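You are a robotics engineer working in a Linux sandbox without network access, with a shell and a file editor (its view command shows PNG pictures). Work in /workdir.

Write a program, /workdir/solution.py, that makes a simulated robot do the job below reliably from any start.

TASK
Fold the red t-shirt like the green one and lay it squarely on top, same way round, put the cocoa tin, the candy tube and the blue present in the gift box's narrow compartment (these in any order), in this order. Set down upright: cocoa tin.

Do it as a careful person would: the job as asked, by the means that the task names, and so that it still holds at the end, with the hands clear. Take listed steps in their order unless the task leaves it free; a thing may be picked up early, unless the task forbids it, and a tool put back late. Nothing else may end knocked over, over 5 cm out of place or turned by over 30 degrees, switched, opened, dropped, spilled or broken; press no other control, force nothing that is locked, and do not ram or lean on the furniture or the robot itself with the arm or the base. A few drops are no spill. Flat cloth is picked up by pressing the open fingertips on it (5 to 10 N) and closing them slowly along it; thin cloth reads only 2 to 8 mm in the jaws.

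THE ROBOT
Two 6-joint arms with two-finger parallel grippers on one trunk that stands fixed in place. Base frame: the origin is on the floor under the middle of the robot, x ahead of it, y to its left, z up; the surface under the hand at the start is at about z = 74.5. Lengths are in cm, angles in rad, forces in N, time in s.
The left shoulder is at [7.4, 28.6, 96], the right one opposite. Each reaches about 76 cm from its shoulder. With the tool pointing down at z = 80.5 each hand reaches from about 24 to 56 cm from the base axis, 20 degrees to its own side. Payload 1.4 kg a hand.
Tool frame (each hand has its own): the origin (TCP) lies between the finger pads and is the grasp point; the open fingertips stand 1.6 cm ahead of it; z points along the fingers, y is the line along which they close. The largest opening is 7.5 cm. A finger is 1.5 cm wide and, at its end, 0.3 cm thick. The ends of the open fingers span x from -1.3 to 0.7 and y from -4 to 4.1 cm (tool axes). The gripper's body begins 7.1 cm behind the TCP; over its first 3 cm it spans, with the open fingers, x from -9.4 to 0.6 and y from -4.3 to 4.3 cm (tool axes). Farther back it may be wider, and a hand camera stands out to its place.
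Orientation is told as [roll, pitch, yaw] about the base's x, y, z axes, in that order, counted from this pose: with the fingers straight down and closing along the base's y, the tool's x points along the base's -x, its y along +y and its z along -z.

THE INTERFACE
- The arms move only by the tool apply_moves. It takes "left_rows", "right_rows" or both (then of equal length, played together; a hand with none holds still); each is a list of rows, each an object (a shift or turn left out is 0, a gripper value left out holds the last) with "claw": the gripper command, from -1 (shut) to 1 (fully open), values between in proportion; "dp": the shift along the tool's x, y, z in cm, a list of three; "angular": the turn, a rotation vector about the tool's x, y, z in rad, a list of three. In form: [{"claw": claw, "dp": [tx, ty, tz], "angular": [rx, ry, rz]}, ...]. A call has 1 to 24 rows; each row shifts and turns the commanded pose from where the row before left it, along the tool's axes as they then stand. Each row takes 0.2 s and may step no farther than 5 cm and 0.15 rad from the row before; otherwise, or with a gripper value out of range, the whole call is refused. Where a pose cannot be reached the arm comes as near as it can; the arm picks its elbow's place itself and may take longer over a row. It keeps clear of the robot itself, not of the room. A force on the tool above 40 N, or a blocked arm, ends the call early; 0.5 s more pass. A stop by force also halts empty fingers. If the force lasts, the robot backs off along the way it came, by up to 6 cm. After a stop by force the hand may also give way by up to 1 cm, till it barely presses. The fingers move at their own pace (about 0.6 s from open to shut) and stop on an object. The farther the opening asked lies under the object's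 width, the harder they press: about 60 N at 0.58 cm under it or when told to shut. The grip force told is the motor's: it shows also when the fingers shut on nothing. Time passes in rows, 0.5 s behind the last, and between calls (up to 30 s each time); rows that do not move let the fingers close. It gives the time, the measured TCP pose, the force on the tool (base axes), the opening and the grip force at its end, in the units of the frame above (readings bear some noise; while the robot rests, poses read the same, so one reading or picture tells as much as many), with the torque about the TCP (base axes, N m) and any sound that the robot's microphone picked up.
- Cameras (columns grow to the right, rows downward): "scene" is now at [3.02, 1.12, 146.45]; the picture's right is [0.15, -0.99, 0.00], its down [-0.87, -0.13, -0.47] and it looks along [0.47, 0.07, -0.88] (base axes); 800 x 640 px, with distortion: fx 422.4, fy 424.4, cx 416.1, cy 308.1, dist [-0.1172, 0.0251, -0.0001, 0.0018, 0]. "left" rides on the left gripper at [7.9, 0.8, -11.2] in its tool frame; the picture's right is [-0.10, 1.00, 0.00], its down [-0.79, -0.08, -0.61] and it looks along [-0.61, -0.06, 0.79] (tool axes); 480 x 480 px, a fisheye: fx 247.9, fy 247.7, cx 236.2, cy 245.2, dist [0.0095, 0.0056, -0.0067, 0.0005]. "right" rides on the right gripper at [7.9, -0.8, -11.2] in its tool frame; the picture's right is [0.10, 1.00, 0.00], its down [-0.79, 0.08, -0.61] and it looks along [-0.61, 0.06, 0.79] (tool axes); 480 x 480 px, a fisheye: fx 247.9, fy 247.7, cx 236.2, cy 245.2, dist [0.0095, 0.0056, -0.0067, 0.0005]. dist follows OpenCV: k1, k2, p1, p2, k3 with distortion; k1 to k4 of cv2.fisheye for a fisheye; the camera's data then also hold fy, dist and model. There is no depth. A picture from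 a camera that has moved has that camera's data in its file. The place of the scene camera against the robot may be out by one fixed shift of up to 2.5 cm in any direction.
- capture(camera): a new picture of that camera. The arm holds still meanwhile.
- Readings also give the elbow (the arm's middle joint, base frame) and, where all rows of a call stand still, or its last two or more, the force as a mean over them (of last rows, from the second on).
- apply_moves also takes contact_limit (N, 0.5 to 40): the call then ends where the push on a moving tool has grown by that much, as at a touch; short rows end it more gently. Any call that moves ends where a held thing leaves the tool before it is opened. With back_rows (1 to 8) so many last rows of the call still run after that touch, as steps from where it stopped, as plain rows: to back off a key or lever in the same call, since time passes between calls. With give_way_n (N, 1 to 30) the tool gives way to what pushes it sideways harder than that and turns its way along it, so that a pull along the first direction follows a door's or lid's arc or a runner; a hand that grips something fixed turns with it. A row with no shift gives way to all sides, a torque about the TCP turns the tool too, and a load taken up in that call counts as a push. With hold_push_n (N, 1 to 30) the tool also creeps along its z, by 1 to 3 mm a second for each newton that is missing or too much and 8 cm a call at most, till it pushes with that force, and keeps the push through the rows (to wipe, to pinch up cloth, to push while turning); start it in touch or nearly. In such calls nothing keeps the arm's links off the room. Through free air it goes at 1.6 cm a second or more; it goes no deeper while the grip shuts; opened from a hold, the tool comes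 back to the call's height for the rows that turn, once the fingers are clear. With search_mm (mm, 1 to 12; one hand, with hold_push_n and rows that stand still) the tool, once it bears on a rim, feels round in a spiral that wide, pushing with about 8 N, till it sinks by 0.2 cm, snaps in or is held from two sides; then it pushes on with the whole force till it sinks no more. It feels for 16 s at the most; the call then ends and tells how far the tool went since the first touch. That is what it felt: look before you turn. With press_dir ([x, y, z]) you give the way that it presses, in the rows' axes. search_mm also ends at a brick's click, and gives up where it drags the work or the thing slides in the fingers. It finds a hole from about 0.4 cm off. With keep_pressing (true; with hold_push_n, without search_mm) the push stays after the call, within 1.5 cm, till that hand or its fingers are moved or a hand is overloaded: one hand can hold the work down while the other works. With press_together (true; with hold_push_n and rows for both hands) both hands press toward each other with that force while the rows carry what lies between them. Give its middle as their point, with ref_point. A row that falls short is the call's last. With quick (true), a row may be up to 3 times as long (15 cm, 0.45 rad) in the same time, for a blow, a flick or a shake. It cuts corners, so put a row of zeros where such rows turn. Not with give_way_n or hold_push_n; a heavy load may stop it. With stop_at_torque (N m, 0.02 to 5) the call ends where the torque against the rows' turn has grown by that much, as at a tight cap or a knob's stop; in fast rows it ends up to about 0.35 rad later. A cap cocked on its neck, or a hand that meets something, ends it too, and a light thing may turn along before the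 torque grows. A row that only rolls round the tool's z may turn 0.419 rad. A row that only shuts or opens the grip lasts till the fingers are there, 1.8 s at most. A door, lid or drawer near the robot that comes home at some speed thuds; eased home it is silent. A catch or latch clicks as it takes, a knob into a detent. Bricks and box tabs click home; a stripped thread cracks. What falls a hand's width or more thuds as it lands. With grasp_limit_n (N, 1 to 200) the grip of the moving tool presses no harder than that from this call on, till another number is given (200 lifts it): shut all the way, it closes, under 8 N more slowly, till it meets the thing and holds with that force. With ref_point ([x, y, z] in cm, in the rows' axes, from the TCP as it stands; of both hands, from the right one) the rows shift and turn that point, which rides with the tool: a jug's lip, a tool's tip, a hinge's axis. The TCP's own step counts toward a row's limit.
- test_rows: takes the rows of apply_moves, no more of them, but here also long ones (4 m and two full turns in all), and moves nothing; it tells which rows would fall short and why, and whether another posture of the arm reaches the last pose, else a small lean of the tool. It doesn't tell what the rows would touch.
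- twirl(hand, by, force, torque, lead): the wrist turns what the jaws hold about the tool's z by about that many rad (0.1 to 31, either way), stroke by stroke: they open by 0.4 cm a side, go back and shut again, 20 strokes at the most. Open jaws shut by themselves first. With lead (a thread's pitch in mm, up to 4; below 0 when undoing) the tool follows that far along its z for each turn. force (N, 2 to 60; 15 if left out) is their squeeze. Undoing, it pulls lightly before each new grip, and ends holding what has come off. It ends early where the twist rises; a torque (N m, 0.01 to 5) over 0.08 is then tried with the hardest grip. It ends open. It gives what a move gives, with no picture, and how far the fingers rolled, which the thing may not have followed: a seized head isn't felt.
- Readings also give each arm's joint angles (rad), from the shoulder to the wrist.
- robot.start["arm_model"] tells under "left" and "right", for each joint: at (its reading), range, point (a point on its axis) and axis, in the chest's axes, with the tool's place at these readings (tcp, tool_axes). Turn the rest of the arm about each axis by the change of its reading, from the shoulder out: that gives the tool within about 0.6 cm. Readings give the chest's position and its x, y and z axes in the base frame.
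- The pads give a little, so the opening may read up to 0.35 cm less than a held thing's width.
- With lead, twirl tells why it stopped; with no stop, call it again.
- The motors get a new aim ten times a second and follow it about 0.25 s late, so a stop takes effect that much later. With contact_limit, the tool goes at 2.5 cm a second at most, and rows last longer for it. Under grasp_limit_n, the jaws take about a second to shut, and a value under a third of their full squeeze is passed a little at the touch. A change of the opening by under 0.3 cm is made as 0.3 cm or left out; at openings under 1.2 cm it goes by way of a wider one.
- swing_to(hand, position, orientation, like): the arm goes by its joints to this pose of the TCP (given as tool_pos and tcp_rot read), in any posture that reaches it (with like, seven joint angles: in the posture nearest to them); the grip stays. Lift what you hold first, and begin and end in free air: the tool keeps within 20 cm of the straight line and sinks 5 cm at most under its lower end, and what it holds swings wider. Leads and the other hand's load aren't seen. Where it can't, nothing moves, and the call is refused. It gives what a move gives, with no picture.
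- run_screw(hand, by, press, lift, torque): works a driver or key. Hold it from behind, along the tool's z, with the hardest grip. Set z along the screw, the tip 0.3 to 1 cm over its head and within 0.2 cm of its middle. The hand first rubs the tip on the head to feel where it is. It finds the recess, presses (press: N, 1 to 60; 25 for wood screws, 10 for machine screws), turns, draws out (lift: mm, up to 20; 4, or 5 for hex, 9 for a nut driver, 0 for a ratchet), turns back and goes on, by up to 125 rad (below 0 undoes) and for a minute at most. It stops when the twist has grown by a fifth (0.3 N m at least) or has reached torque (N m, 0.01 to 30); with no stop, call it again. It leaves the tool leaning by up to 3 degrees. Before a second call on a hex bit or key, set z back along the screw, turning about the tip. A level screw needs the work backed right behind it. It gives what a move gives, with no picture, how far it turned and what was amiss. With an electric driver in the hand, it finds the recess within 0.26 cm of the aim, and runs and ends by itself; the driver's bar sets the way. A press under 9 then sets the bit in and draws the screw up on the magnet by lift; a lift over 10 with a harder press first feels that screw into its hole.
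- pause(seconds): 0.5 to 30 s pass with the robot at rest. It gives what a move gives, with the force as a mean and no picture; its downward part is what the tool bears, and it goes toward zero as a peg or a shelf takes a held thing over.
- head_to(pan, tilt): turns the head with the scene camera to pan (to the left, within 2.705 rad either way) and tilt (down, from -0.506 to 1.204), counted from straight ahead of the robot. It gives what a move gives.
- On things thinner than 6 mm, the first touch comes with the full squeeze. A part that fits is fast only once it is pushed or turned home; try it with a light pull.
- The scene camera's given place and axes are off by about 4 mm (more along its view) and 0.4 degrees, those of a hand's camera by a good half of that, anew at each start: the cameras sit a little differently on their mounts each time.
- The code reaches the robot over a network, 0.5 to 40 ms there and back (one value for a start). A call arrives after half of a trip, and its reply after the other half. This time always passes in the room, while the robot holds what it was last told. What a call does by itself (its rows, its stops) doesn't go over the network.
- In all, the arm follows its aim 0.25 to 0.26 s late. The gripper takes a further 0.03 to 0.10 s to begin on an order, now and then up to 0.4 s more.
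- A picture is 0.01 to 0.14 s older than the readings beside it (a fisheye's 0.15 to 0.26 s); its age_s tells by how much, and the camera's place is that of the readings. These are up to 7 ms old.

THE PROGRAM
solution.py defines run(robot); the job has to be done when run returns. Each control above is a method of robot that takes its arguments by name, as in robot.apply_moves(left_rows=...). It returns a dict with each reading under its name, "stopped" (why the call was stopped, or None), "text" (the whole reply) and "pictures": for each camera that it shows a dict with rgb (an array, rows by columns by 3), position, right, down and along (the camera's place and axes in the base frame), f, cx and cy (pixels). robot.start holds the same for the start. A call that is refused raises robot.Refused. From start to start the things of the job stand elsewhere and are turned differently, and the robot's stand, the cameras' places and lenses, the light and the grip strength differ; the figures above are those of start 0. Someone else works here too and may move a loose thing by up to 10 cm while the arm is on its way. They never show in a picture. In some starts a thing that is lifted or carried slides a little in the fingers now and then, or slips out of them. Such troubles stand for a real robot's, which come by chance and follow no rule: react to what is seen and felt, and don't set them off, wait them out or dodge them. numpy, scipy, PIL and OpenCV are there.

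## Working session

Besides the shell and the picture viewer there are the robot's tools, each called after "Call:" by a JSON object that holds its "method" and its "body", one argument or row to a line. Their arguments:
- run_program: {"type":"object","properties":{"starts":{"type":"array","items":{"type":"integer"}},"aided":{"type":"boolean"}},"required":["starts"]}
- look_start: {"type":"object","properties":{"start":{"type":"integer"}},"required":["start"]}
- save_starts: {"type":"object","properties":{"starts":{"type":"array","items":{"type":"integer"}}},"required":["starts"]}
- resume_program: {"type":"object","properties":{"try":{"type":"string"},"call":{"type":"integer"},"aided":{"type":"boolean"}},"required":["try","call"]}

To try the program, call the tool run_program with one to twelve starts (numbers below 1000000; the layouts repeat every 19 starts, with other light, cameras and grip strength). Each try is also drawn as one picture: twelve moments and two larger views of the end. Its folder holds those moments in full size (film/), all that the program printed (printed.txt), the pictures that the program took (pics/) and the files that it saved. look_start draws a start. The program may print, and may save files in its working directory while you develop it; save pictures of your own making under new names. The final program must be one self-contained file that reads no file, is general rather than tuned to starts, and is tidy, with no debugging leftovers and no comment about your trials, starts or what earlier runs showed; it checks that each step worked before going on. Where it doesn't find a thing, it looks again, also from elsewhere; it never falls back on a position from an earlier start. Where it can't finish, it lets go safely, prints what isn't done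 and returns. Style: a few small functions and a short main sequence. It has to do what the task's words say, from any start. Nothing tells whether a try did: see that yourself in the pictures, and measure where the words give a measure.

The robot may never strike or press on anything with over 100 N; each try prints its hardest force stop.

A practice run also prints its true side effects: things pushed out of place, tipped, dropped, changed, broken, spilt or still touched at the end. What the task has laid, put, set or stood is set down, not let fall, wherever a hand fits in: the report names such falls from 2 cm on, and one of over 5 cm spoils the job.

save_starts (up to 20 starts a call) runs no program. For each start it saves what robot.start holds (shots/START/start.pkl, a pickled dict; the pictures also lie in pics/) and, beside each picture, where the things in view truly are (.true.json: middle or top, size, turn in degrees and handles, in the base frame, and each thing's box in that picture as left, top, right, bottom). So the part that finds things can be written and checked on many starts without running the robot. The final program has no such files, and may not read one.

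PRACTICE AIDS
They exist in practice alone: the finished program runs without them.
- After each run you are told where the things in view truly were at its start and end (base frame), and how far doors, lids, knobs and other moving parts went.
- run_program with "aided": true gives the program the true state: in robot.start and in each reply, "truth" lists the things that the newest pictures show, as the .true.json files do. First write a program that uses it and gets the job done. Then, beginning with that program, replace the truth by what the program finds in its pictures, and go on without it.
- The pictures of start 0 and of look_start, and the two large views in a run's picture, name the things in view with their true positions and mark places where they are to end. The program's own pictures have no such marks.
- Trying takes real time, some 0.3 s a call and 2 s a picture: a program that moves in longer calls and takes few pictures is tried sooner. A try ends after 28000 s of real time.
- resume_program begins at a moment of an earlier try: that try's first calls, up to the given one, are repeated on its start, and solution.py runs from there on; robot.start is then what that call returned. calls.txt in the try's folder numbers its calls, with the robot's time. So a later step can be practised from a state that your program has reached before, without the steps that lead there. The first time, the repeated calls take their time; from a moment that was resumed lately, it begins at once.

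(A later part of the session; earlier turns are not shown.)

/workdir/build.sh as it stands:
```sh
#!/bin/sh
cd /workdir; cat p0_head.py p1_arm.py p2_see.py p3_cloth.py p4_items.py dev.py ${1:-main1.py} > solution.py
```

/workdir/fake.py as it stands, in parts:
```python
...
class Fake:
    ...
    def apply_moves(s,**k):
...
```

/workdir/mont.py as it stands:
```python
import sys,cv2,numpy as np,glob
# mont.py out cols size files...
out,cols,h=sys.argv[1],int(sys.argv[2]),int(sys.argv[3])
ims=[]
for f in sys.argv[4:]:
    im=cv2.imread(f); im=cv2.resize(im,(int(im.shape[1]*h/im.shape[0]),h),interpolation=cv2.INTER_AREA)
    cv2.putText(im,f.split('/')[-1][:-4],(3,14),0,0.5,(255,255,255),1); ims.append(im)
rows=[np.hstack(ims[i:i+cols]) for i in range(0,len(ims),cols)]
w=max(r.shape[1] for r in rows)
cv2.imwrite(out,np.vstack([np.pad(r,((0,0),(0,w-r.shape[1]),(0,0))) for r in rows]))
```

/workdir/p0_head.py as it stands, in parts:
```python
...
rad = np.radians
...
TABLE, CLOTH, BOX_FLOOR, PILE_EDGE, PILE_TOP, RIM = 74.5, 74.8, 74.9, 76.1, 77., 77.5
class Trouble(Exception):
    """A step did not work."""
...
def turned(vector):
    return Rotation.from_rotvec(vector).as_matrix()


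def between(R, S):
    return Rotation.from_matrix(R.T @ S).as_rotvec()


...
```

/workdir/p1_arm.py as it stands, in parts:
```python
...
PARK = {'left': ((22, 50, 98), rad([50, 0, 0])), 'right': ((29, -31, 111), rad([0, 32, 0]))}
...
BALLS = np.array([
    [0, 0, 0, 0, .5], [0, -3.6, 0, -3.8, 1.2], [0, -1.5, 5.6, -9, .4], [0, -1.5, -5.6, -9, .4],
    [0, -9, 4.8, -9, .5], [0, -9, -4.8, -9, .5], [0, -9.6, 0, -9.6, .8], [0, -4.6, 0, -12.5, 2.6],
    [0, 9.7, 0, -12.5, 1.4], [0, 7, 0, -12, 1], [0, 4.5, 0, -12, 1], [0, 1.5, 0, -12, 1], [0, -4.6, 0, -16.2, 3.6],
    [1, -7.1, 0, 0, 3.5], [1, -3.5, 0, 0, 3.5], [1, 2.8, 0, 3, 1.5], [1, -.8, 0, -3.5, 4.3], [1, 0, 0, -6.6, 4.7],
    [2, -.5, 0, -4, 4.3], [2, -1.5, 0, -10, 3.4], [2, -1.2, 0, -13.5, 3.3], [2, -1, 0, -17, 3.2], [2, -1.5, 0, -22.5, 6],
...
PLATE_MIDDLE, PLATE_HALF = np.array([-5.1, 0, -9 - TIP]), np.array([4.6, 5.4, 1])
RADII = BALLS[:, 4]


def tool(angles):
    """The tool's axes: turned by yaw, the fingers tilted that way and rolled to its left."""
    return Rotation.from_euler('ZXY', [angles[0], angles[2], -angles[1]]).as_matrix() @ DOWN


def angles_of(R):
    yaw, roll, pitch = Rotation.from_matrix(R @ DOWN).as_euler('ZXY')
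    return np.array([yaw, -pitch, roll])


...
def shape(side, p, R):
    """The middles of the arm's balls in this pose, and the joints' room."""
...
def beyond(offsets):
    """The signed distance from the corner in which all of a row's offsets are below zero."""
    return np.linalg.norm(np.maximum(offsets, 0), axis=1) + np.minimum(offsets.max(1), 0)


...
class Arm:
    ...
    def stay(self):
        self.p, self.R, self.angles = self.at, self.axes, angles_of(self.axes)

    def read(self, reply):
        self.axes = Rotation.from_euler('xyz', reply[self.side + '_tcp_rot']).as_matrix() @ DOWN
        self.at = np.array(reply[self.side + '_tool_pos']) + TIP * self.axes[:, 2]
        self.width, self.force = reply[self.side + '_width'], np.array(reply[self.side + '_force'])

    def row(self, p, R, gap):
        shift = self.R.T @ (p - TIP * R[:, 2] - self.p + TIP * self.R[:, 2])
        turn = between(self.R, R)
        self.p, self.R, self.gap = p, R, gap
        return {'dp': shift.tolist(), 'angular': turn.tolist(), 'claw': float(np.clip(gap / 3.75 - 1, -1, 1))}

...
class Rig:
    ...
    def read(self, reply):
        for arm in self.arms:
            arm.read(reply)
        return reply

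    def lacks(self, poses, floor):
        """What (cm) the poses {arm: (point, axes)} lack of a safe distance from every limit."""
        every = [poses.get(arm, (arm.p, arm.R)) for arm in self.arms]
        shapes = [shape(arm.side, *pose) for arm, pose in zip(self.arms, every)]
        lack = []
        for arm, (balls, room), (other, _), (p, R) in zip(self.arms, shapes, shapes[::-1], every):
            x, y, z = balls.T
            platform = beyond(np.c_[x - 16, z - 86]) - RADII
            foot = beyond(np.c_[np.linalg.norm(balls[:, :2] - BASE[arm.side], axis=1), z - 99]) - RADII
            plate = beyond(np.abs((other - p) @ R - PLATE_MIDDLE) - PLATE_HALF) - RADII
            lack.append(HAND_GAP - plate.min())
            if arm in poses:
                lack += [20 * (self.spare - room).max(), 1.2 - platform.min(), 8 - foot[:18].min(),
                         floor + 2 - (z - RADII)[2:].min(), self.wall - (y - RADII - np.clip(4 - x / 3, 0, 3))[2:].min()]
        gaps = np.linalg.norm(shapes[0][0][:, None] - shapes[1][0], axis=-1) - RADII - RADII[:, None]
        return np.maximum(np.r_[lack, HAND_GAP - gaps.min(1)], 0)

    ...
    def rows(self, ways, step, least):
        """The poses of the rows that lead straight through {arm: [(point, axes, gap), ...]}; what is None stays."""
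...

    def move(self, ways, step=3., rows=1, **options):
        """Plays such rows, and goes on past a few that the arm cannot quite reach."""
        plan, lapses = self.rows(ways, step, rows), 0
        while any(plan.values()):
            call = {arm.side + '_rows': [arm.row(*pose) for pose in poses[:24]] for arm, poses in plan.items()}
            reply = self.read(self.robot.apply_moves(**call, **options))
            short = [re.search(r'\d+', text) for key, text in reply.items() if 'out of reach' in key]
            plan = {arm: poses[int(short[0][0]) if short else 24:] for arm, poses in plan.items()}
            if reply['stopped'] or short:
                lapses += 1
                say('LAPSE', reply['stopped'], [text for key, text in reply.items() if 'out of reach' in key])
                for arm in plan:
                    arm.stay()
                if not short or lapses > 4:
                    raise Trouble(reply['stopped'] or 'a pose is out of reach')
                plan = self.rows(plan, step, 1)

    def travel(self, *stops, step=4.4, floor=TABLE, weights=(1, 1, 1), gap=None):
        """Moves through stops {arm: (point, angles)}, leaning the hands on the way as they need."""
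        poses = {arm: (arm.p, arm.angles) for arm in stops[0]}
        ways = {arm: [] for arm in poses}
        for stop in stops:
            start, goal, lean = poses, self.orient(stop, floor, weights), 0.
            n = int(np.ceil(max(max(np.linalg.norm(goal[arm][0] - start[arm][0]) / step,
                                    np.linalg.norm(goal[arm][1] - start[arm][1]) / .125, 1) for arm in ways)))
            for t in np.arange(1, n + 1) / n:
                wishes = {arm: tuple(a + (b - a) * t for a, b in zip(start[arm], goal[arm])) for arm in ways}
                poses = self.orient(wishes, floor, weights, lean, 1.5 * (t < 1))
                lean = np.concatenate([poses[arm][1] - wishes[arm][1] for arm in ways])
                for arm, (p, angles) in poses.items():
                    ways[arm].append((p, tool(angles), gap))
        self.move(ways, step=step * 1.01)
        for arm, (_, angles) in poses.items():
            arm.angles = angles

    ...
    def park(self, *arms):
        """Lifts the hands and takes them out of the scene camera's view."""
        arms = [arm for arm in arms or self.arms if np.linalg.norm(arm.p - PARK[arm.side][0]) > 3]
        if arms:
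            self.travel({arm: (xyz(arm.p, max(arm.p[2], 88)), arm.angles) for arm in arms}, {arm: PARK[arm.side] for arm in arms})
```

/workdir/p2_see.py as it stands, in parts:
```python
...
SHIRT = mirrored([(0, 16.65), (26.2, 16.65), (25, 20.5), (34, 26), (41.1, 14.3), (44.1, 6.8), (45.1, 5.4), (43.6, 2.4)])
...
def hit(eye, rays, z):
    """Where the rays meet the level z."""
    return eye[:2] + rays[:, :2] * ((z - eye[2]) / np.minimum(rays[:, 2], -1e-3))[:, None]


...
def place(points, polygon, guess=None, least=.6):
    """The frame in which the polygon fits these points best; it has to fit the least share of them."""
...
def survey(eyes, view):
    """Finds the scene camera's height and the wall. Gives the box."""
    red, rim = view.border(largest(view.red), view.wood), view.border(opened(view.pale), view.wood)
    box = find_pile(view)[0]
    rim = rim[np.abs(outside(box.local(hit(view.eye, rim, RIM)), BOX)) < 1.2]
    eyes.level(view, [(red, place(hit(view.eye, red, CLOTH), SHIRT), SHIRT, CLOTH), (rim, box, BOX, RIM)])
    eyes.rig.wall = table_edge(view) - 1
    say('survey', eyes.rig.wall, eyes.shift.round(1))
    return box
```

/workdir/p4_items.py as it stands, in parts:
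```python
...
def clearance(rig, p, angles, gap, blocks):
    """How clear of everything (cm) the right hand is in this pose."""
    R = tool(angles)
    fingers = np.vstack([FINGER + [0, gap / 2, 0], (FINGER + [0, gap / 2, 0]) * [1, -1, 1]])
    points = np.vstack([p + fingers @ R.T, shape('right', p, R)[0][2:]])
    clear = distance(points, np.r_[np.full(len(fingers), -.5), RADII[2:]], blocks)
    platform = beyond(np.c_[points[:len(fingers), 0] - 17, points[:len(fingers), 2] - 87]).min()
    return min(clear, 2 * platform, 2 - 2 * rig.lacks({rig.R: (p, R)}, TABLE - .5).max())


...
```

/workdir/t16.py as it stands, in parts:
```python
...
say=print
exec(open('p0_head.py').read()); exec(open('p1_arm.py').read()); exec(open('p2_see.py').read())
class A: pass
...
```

View /workdir/v/fin.png

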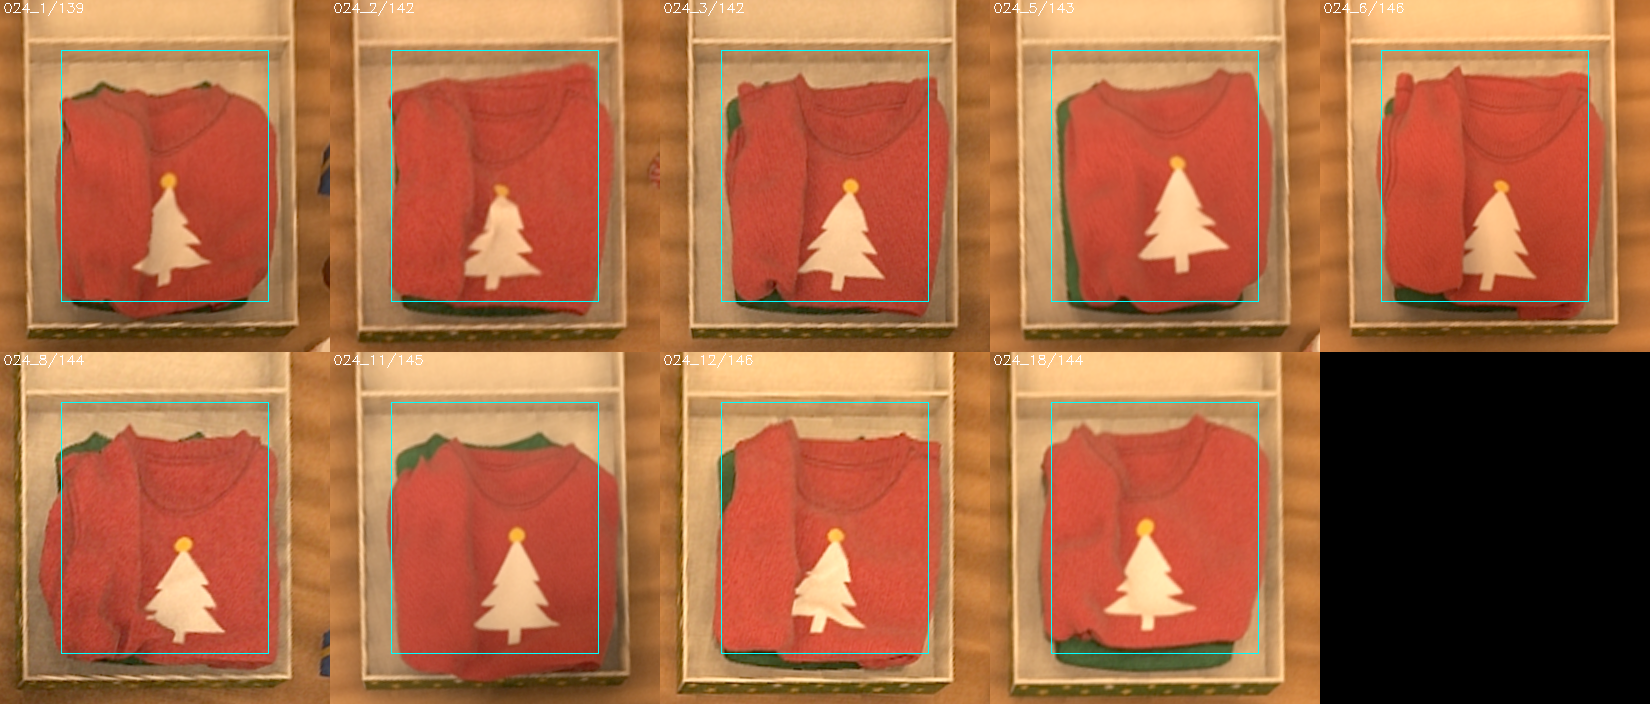

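```bash
cd /workdir; F=""; for k in 3 2; do for s in 1 2 3 6 8 12; do F="$F $(ls runs/024_start$s/pics/*scene.png | tail -$k | head -1)"; done; done; python fin.py v/fin.png 6 10 79.5 $F; cat runs/024_start7/log.txt | cut -c1-200; tail -12 runs/024_start10/log.txt | cut -c1-260;  tail -14 runs/024_start14/log.txt | cut -c1-260
```

```text
true (24.9 34.2 -8°) (40.7 -18.7 3°) (35.8 -19.1 3°)
place (36.2 -18.9 3°) 0.98
box [ 41.1  -18.42   0.05] 0.61
place (26.5 35.9 -9°) 0.59
place (36.4 -18.8 3°) 0.97
box [ 41.3  -18.33   0.05] 0.58
place (26.1 35.7 -8°) 0.52
place (36.1 -19.1 3°) 0.99
box [ 41.04 -18.65   0.05] 0.71
place (26.3 35.3 -9°) 0.6
TROUBLE t=11 l [21.7 49.8 97.7] d[0.3 0.2 0.3] a[51.  0.  1.] F[-1. -2. -1.] w 7.49 | r [ 28.5 -31.  110.2] d[0.5 0.  0.8] a[-1. 30. -0.] F[-0.  1. -0.] w 7.49
a shirt does not lie as it should
shut    t=112 r [34.3 21.2 75.3] d[-1.4 -1.2 -4.2] a[12. 22. 10.] F[-2. -8.  8.] w 0.88
   off [array([ 0.4, -1.3])]
   widths [0.84]
hang    t=121 l [ 35.7  -5.2 109.1] d[ 0.8 -0.2 -0.5] a[ -2.   1. -41.] F[-6.  3. -3.] w 0.40 | r [ 20.4  -6.8 108.8] d[-0.9 -0.4 -0.3] a[11. 26. 10.] F[4. 1. 2.] w 0.81
TRUE HANG corners [[-11.4, 8.1], [-10.8, 2.0], [10.8, 2.4], [7.9, 6.1]] own [[7.8, 3.2], [7.5, 6.4], [0.5, 2.7], [-1.8, 8.3]] neck [9.  2.6] top 110.8
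LAPSE None ["row 13 (row 13: the arm would meet the robot's body; short by 0.9 cm and 0.017 rad)"]
LAPSE None ["row 1 (row 1: the arm would meet the robot's body; short by 1.3 cm and 0.035 rad)"]
LAPSE None ["row 1 (row 1: the arm would meet the robot's body; short by 1.3 cm and 0.035 rad)"]
LAPSE None ["row 1 (row 1: the arm would meet the robot's body; short by 1.2 cm and 0.035 rad)"]
LAPSE None ["row 1 (row 1: the arm would meet the robot's body; short by 1.3 cm and 0.035 rad)"]
TROUBLE t=135 l [36.3 -5.  80. ] d[0. 0. 0.] a[ -2.  -1. -36.] F[-2. -1.  2.] w 0.40 | r [20.3 -7.4 82.3] d[0. 0. 0.] a[ 10.  25. -14.] F[ 1. -4.  0.] w 0.55
a pose is out of reach
down    t=97 l [50.9 14.3 74.8] d[-1.1  0.  -2.1] a[7. 6. 6.] F[1. 1. 8.] w 5.22
   off [array([-0.2,  0.3])]
shut    t=100 l [50.8 15.8 74.9] d[-1.2  0.9 -2.2] a[7. 7. 7.] F[ 3. -2. 12.] w 0.80
   off [array([-0. , -0.8])]
   widths [0.8]
fix right [ 0.5 -0.6 -0.3] [-2.  0.  2.] 1.0 218
fix right [ 0.5 -0.7 -0.4] [-3.  2.  1.] 0.91 112
down    t=117 r [36.9 13.6 75.2] d[-0.8 -1.3 -3.7] a[18. 20.  7.] F[-5. -4. 21.] w 5.18
   off [array([0.1, 0.1])]
shut    t=120 r [37.3 12.9 75.1] d[-1.6  1.7 -3.5] a[17. 21.  5.] F[-2. -7. 26.] w 0.00
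   off [array([ 0.8, -3.1])]
   widths [0.0]
TROUBLE t=122 l [50.6 16.8 77.3] d[-0.1 -0.4  0.2] a[  5.   0. -33.] F[-1.  0.  1.] w 0.77 | r [37.3 16.2 79.3] d[0.1 0.8 3. ] a[17. 22. 10.] F[-2. -3. -1.] w 0.00
the fingers missed the cloth
```

View /workdir/v/fin.png

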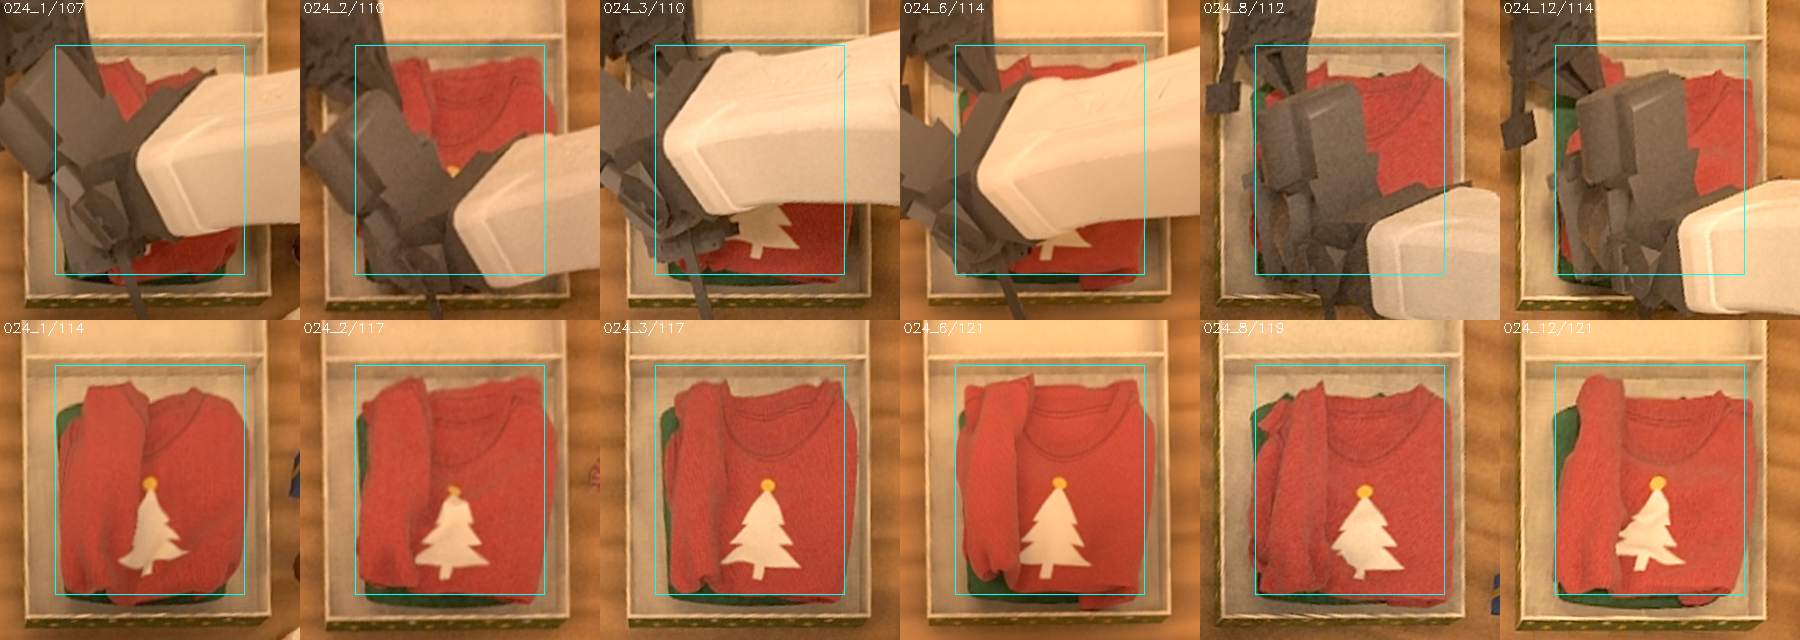

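```bash
cd /workdir; F=""; for c in left right; do for s in 2 3 5 12; do F="$F $(ls runs/024_start$s/pics/*$c.png | tail -1)"; done; done; python mont.py v/hang.png 4 450 $F; for s in 2 3 5 12; do grep -E "^laid|LAID|^pat" runs/024_start$s/log.txt | sed -e 's/own.*neck/neck/' | head -5 | cut -c1-190; done
```

```text
laid    t=138 l [ 49.5 -10.6  79.9] d[ 1.2  0.4 -0.7] a[ -2.   3. -46.] F[-8.  2.  2.] w 0.77 | r [ 35.8 -11.   79.9] d[-0.9 -0.7 -0.8] a[ 14.  36. -15.] F[2. 1. 1.] w 0.59
TRUE LAID corners [[-9.1, 9.0], [-12.0, -7.5], [10.6, -9.2], [9.2, 8.2]] neck [8.1 0. ] top 82.1
pat     t=155 r [37.5 -9.2 78.2] d[-1.  -0.8 -1.4] a[-1. 19. -0.] F[-1.  0.  4.] w 1.99
pat     t=160 r [44.6 -9.5 78.3] d[-1.2 -0.7 -1.9] a[-3. 20. -0.] F[1. 0. 4.] w 1.99
pat     t=164 r [51.4 -9.8 78. ] d[-1.1 -0.6 -2. ] a[-3. 19. -1.] F[2. 1. 2.] w 1.99
laid    t=136 l [46.8 -4.6 79.8] d[ 2.3  0.4 -0.5] a[ -3.  -5. -39.] F[-5.  1.  1.] w 0.47 | r [32.8 -3.  80.5] d[-1.3 -0.  -0.9] a[ 12.  27. -16.] F[ 1. -4.  1.] w 0.61
TRUE LAID corners [[9.4, 6.4], [-10.8, 6.3], [-12.1, -8.9], [10.6, -9.4]] neck [ 8.4 -2.4] top 82.1
pat     t=152 r [34.7 -1.7 78.6] d[-1.  -0.8 -1.9] a[-0. 20.  0.] F[0. 0. 5.] w 2.02
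pat     t=156 r [41.6 -2.  78.4] d[-1.1 -0.6 -2.1] a[-1. 20. -0.] F[0. 0. 4.] w 2.02
pat     t=161 r [48.5 -2.1 78.3] d[-1.1 -0.5 -2.3] a[-1. 20. -1.] F[1. 0. 4.] w 2.02
laid    t=129 l [ 48.1 -11.   79.8] d[ 0.5  0.2 -1.3] a[-11.   6. -46.] F[-3.  1.  1.] w 0.40 | r [32.9 -9.  80.1] d[-0.7  0.3 -0.3] a[  1.  27. -10.] F[-1. -3.  0.] w 0.74
TRUE LAID corners [[-10.6, 5.1], [-7.8, -10.1], [10.6, -9.5], [10.2, 4.6]] neck [10.3 -1.5] top 82.1
pat     t=150 r [35.9 -7.  78.1] d[-1.  -0.8 -1.3] a[-9. 19.  0.] F[ 1. -0.  3.] w 2.03
pat     t=154 r [42.7 -8.3 78.3] d[-1.1 -0.6 -1.8] a[-10.  20.  -0.] F[-0.  1.  3.] w 2.03
pat     t=159 r [49.5 -9.6 78.1] d[-1.2 -0.4 -1.9] a[-11.  19.  -1.] F[-0.  0.  4.] w 2.03
laid    t=136 l [ 53.3 -13.9  80.8] d[ 2.2  0.8 -0.5] a[ 11.   4. -49.] F[-9.  4.  0.] w 0.69 | r [ 38.9 -14.8  80.4] d[-2.  -0.8 -1.7] a[ 25.  37. -16.] F[ 2. -0.  2.] w 0.55
TRUE LAID corners [[8.7, 6.2], [-10.1, 8.1], [-12.8, -6.3], [7.9, -10.8]] neck [ 7.8 -1.5] top 82.2
pat     t=156 r [ 40.2 -13.2  78.3] d[-1.1 -0.6 -1.6] a[12. 19.  0.] F[-0. -0.  4.] w 2.04
pat     t=161 r [ 47.2 -11.7  78.4] d[-1.3 -0.8 -2.1] a[11. 20. -0.] F[1. 1. 4.] w 2.04
pat     t=166 r [ 53.8 -10.4  78.2] d[-1.1 -0.7 -2.4] a[11. 19. -0.] F[-0.  1.  4.] w 2.04
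```

View /workdir/v/hang.png

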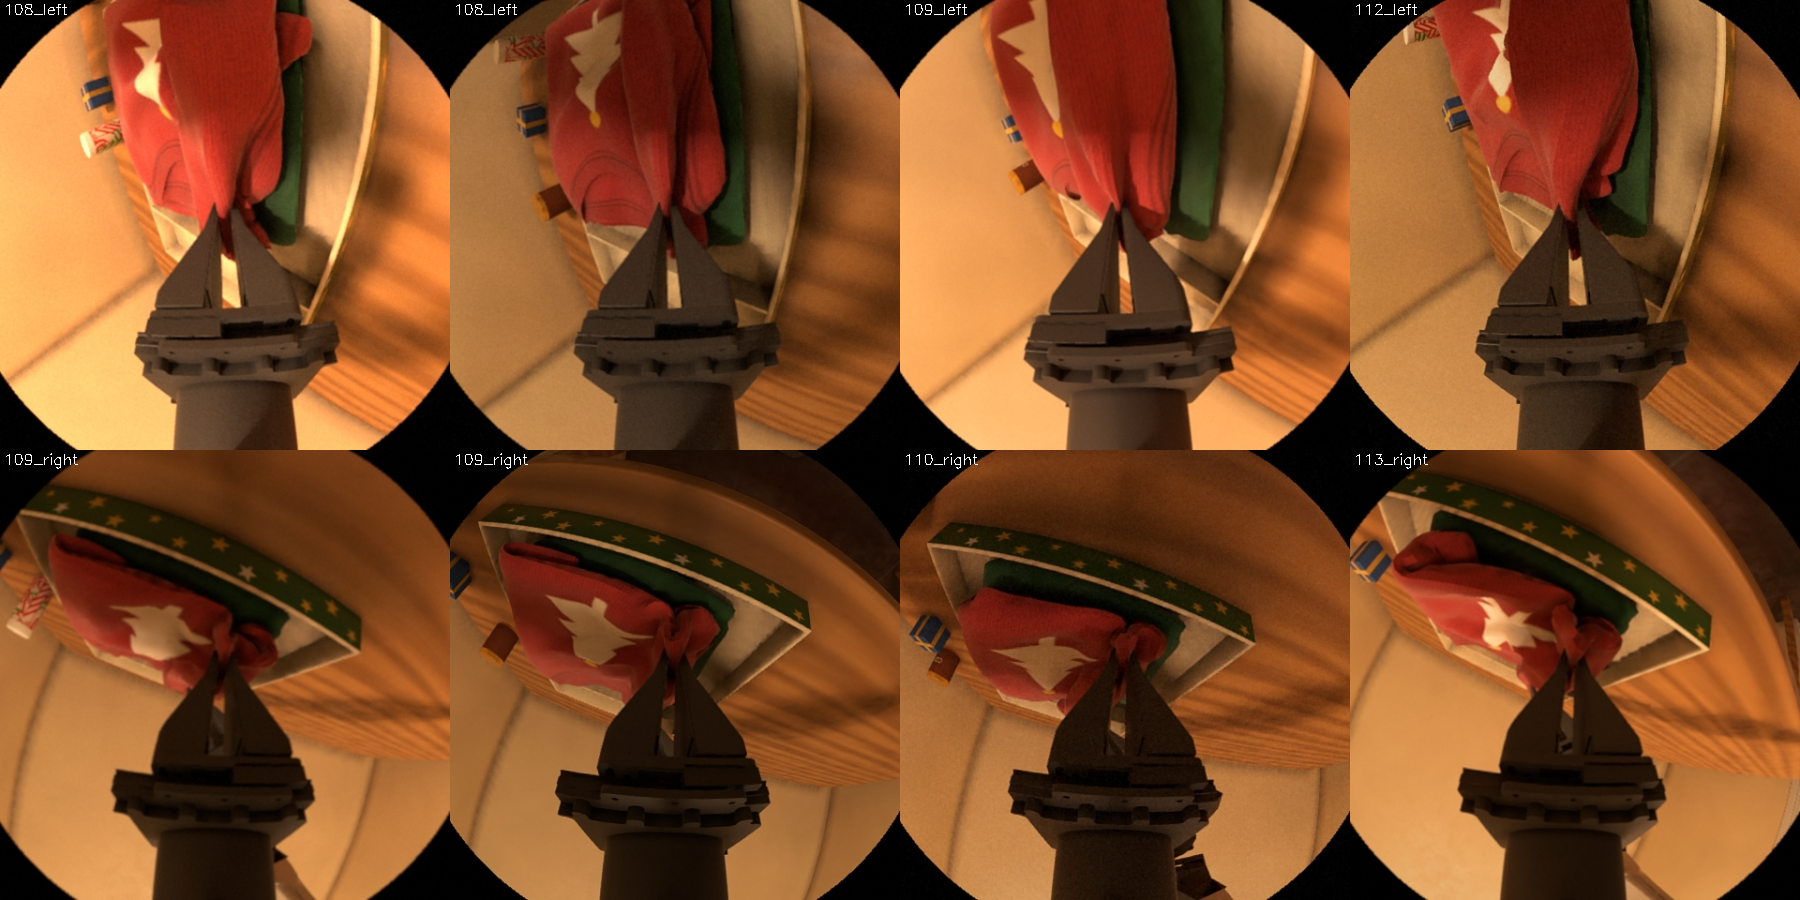

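```bash
cd /workdir
grep -n -B3 -A2 LAPSE runs/024_start14/log.txt | cut -c1-250; head -3 runs/024_start14/calls.txt | cut -c1-300; grep -n -i -E "short|reach" runs/024_start14/calls.txt | cut -c1-300; ls runs/024_start14
cat > /tmp/a.py <<'E'
say=print
exec(open('/workdir/p0_head.py').read()); exec(open('/workdir/p1_arm.py').read())
for p,a in (((20.3,-7.4,82.3),(10,25,-14)),((19.5,-7.4,81.3),(10,25,-14)),((20.3,-7.4,80),(10,25,-14)),((20.3,-7.4,80),(10,15,-14))):
    b,room=shape('right',np.array(p),tool(rad(a))); x,y,z=b.T
    pl=beyond(np.c_[x-16,z-86])-RADII; k=pl.argsort()[:3]; print(k,pl[k].round(1),b[k].round(1).tolist(),room.round(2), (np.hypot(x,y)-RADII).min().round(1))
E
python /tmp/a.py
```

```text
18-fix right [-3.2 -2.4 -0.7] [ 1.  0. -2.] 0.9 370
19-upper (11.2 27.9 4°)
20-there   t=37 l [48.8 44.3 75.9] d[-0.4  0.1 -0.8] a[93.  8. 13.] F[1. 0. 1.] w 0.26 | r [51.5 17.1 77.3] d[-0.8 -0.9 -3.3] a[72. 52. 11.] F[ 4.  2. 10.] w 0.22
21:LAPSE None ["row 1 (row 1: the arm can't take that pose from this posture; short by 0.0 cm and 0.052 rad)"]
22-wiped   t=48 l [51.3 45.  74.9] d[ 0.6 -0.3  0.1] a[93. 10.  8.] F[-2.  0.  0.] w 2.05 | r [53.7 16.5 76.9] d[ 0.5 -0.1 -4.6] a[65. 53. 10.] F[-8. -4. 25.] w 2.02
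23-place (12.2 26.2 6°) 1.0
1 3.2 s apply_moves
2 4.2 s head_to
3 5.2 s pause
calls.txt
film
film.png
log.txt
pics
printed.txt
solution.py
[0 8 9] [3.1 3.3 4.4] [[19.6, -7.2, 83.7], [5.4, -7.9, 90.7], [8.0, -7.3, 91.4]] [1.73 0.83] 8.2
[0 8 1] [2.3 2.3 3.3] [[18.8, -7.2, 82.7], [4.6, -7.9, 89.7], [20.2, -5.7, 87.5]] [1.75 0.81] 7.7
[8 9 2] [1.  2.1 2.2] [[5.4, -7.9, 88.4], [8.0, -7.3, 89.1], [15.9, -0.2, 88.6]] [1.77 0.79] 8.2
[2 0 8] [3.  3.3 3.4] [[17.6, 0.3, 89.0], [19.8, -7.1, 81.5], [7.0, -7.0, 90.8]] [1.66 0.83] 8.5
```

```bash
cd /workdir
python - <<'E'
import re
s=open('p1_arm.py').read()
s=s.replace("""    [0, 0, 0, 0, .5], [0, -3.6, 0, -3.8, 1.2], [0, -1.5, 5.6, -9, .4], [0, -1.5, -5.6, -9, .4],
    [0, -9, 4.8, -9, .5], [0, -9, -4.8, -9, .5], [0, -9.6, 0, -9.6, .8], [0, -4.6, 0, -12.5, 2.6],
""","""    [0, 0, 0, 0, .6], [0, 0, 0, -2.5, .8], [0, 0, 0, -5, .8], [0, -3.6, 0, -3.8, 1.2],
    [0, -1.5, 5.6, -9, .4], [0, -1.5, -5.6, -9, .4], [0, -9, 4.8, -9, .5], [0, -9, -4.8, -9, .5], [0, -9.6, 0, -9.6, .8], [0, -4.6, 0, -12.5, 2.6],
""")
s=s.replace("RADII = BALLS[:, 4]\n","RADII, BODY = BALLS[:, 4], slice(4, None)\n")
s=s.replace("""                lack += [20 * (self.spare - room).max(), 1.2 - platform.min(), 8 - foot[:18].min(),
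                         floor + 2 - (z - RADII)[2:].min(), self.wall - (y - RADII - np.clip(4 - x / 3, 0, 3))[2:].min()]""",
"""                lack += [20 * (self.spare - room).max(), 1.4 - platform.min(), max(8 - foot[:20].min(), 8.5 - (np.hypot(x, y) - RADII).min()),
                         floor + 2 - (z - RADII)[BODY].min(), self.wall - (y - RADII - np.clip(4 - x / 3, 0, 3))[BODY].min()]""")
old=s[s.index("    def move(self, ways"):s.index("    def travel(self")]
new='''    def play(self, plan, **options):
        """Plays rows {arm: poses} in one call. Gives how many were played and whether the last fell short."""
        before = {arm: (arm.p, arm.R, arm.gap) for arm in plan}
        call = {arm.side + '_rows': [arm.row(*pose) for pose in poses] for arm, poses in plan.items()}
        reply = self.read(self.robot.apply_moves(**call, **options))
        if reply['stopped']:
            say('LAPSE', reply['stopped'])
            for arm in plan:
                arm.stay()
            raise Trouble(reply['stopped'])
        short = {key: re.search(r'(\\d+).*?short by ([\\d.]+) cm and ([\\d.]+) rad', text) for key, text in reply.items() if 'out of reach' in key}
        if not short:
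            return len(*call.values()) if len(call) < 2 else len(call['left_rows']), False
        say('LAPSE', [(key, reply[key]) for key in short])
        played = min(int(found[1]) for found in short.values())
        for arm, poses in plan.items():
            (p, R, _), (q, S, arm.gap) = ([before[arm]] + poses)[played - 1:played + 1]
            cm, turn = next(((float(found[2]), float(found[3])) for key, found in short.items() if arm.side in key), (0, 0))
            arm.p = q + (p - q) * min(1, cm / (np.linalg.norm(p - q) + 1e-6))
            arm.R = S @ turned(between(S, R) * min(1, turn / (np.linalg.norm(between(S, R)) + 1e-6)))
            arm.angles = angles_of(arm.R)
        return played, True

    def move(self, ways, step=3., rows=1, **options):
        """Plays such rows, and goes on past a few that the arm cannot quite reach."""
        plan, lapses = self.rows(ways, step, rows), 0
        while any(plan.values()):
            played, short = self.play({arm: poses[:24] for arm, poses in plan.items()}, **options)
            plan = self.rows({arm: poses[played:] for arm, poses in plan.items()}, step, 1)
            lapses += short
            if lapses > 6:
                raise Trouble('a pose is out of reach')

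'''
new=new.replace("return len(*call.values()) if len(call) < 2 else len(call['left_rows']), False","return 24, False")
s=s.replace(old,new)
s=s.replace("""{arm: PARK[arm.side] for arm in arms})
""","""{arm: PARK[arm.side] for arm in arms})
        for arm in arms:
            if np.linalg.norm(arm.p - arm.at) > 2:
                arm.stay()
""")
open('p1_arm.py','w').write(s)
s=open('p4_items.py').read()
s=s.replace("shape('right', p, R)[0][2:]","shape('right', p, R)[0][BODY]").replace("RADII[2:]","RADII[BODY]")
open('p4_items.py','w').write(s)
s=open('p2_see.py').read()
s=s.replace("place(hit(view.eye, red, CLOTH), SHIRT), SHIRT, CLOTH)","place(hit(view.eye, red, CLOTH), SHIRT, least=.3), SHIRT, CLOTH)")
open('p2_see.py','w').write(s)
E
grep -rh "LAPSE" runs/0*/log.txt | cut -c1-120 | sort | uniq -c | head; grep -rn "out of reach" runs/0*/printed.txt runs/0*/log.txt | grep -i -E "left|right" | head -5 | cut -c1-300; grep -n "out of reach" *.py | head
```

```text
      1 LAPSE None ["row 1 (row 1: the arm can't take that pose from this posture; short by 0.0 cm and 0.052 rad)"]
      1 LAPSE None ["row 1 (row 1: the arm would meet the robot's body; short by 1.2 cm and 0.035 rad)"]
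      3 LAPSE None ["row 1 (row 1: the arm would meet the robot's body; short by 1.3 cm and 0.035 rad)"]
      1 LAPSE None ["row 13 (row 13: the arm would meet the robot's body; short by 0.9 cm and 0.017 rad)"]
      1 LAPSE stopped in row 4 (right hand): the arm was blocked (forearm on something outside); the commanded pose is now the m
runs/002_start0/printed.txt:10:left hand out of reach, approached as far as the arm can: row 13 (row 13: joint 4 at its end (1 is at the shoulder); short by 3.1 cm and 0.052 rad)
runs/002_start0/printed.txt:23:pics [] keys ['stopped', 'text', 't', 'left_tool_pos', 'left_tcp_rot', 'left_force', 'left_wrist_torque', 'left_width', 'left_grip_force', 'left_joint angles', 'left_elbow', 'left hand out of reach, approached as far as the arm can', 'right_tool_pos', 'right_tcp_rot', 
runs/002_start0/printed.txt:81:left hand out of reach, approached as far as the arm can: row 2 (row 2: joint 4 at its end (1 is at the shoulder); short by 2.7 cm and 0.105 rad)
runs/002_start0/printed.txt:94:pics [] keys ['stopped', 'text', 't', 'left_tool_pos', 'left_tcp_rot', 'left_force', 'left_wrist_torque', 'left_width', 'left_grip_force', 'left_joint angles', 'left_elbow', 'left hand out of reach, approached as far as the arm can', 'right_tool_pos', 'right_tcp_rot', 
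runs/002_start0/printed.txt:128:left hand out of reach, approached as far as the arm can: row 14 (row 14: joint 4 at its end (1 is at the shoulder); short by 1.1 cm and 0.017 rad)
lib.py:156:            short = [k + ': ' + v for k, v in r.items() if 'out of reach' in k]
p1_arm.py:175:        short = {key: re.search(r'(\d+).*?short by ([\d.]+) cm and ([\d.]+) rad', text) for key, text in reply.items() if 'out of reach' in key}
p1_arm.py:196:                raise Trouble('a pose is out of reach')
solution.py:232:            short = [re.search(r'\d+', text) for key, text in reply.items() if 'out of reach' in key]
solution.py:236:                say('LAPSE', reply['stopped'], [text for key, text in reply.items() if 'out of reach' in key])
solution.py:240:                    raise Trouble(reply['stopped'] or 'a pose is out of reach')
```

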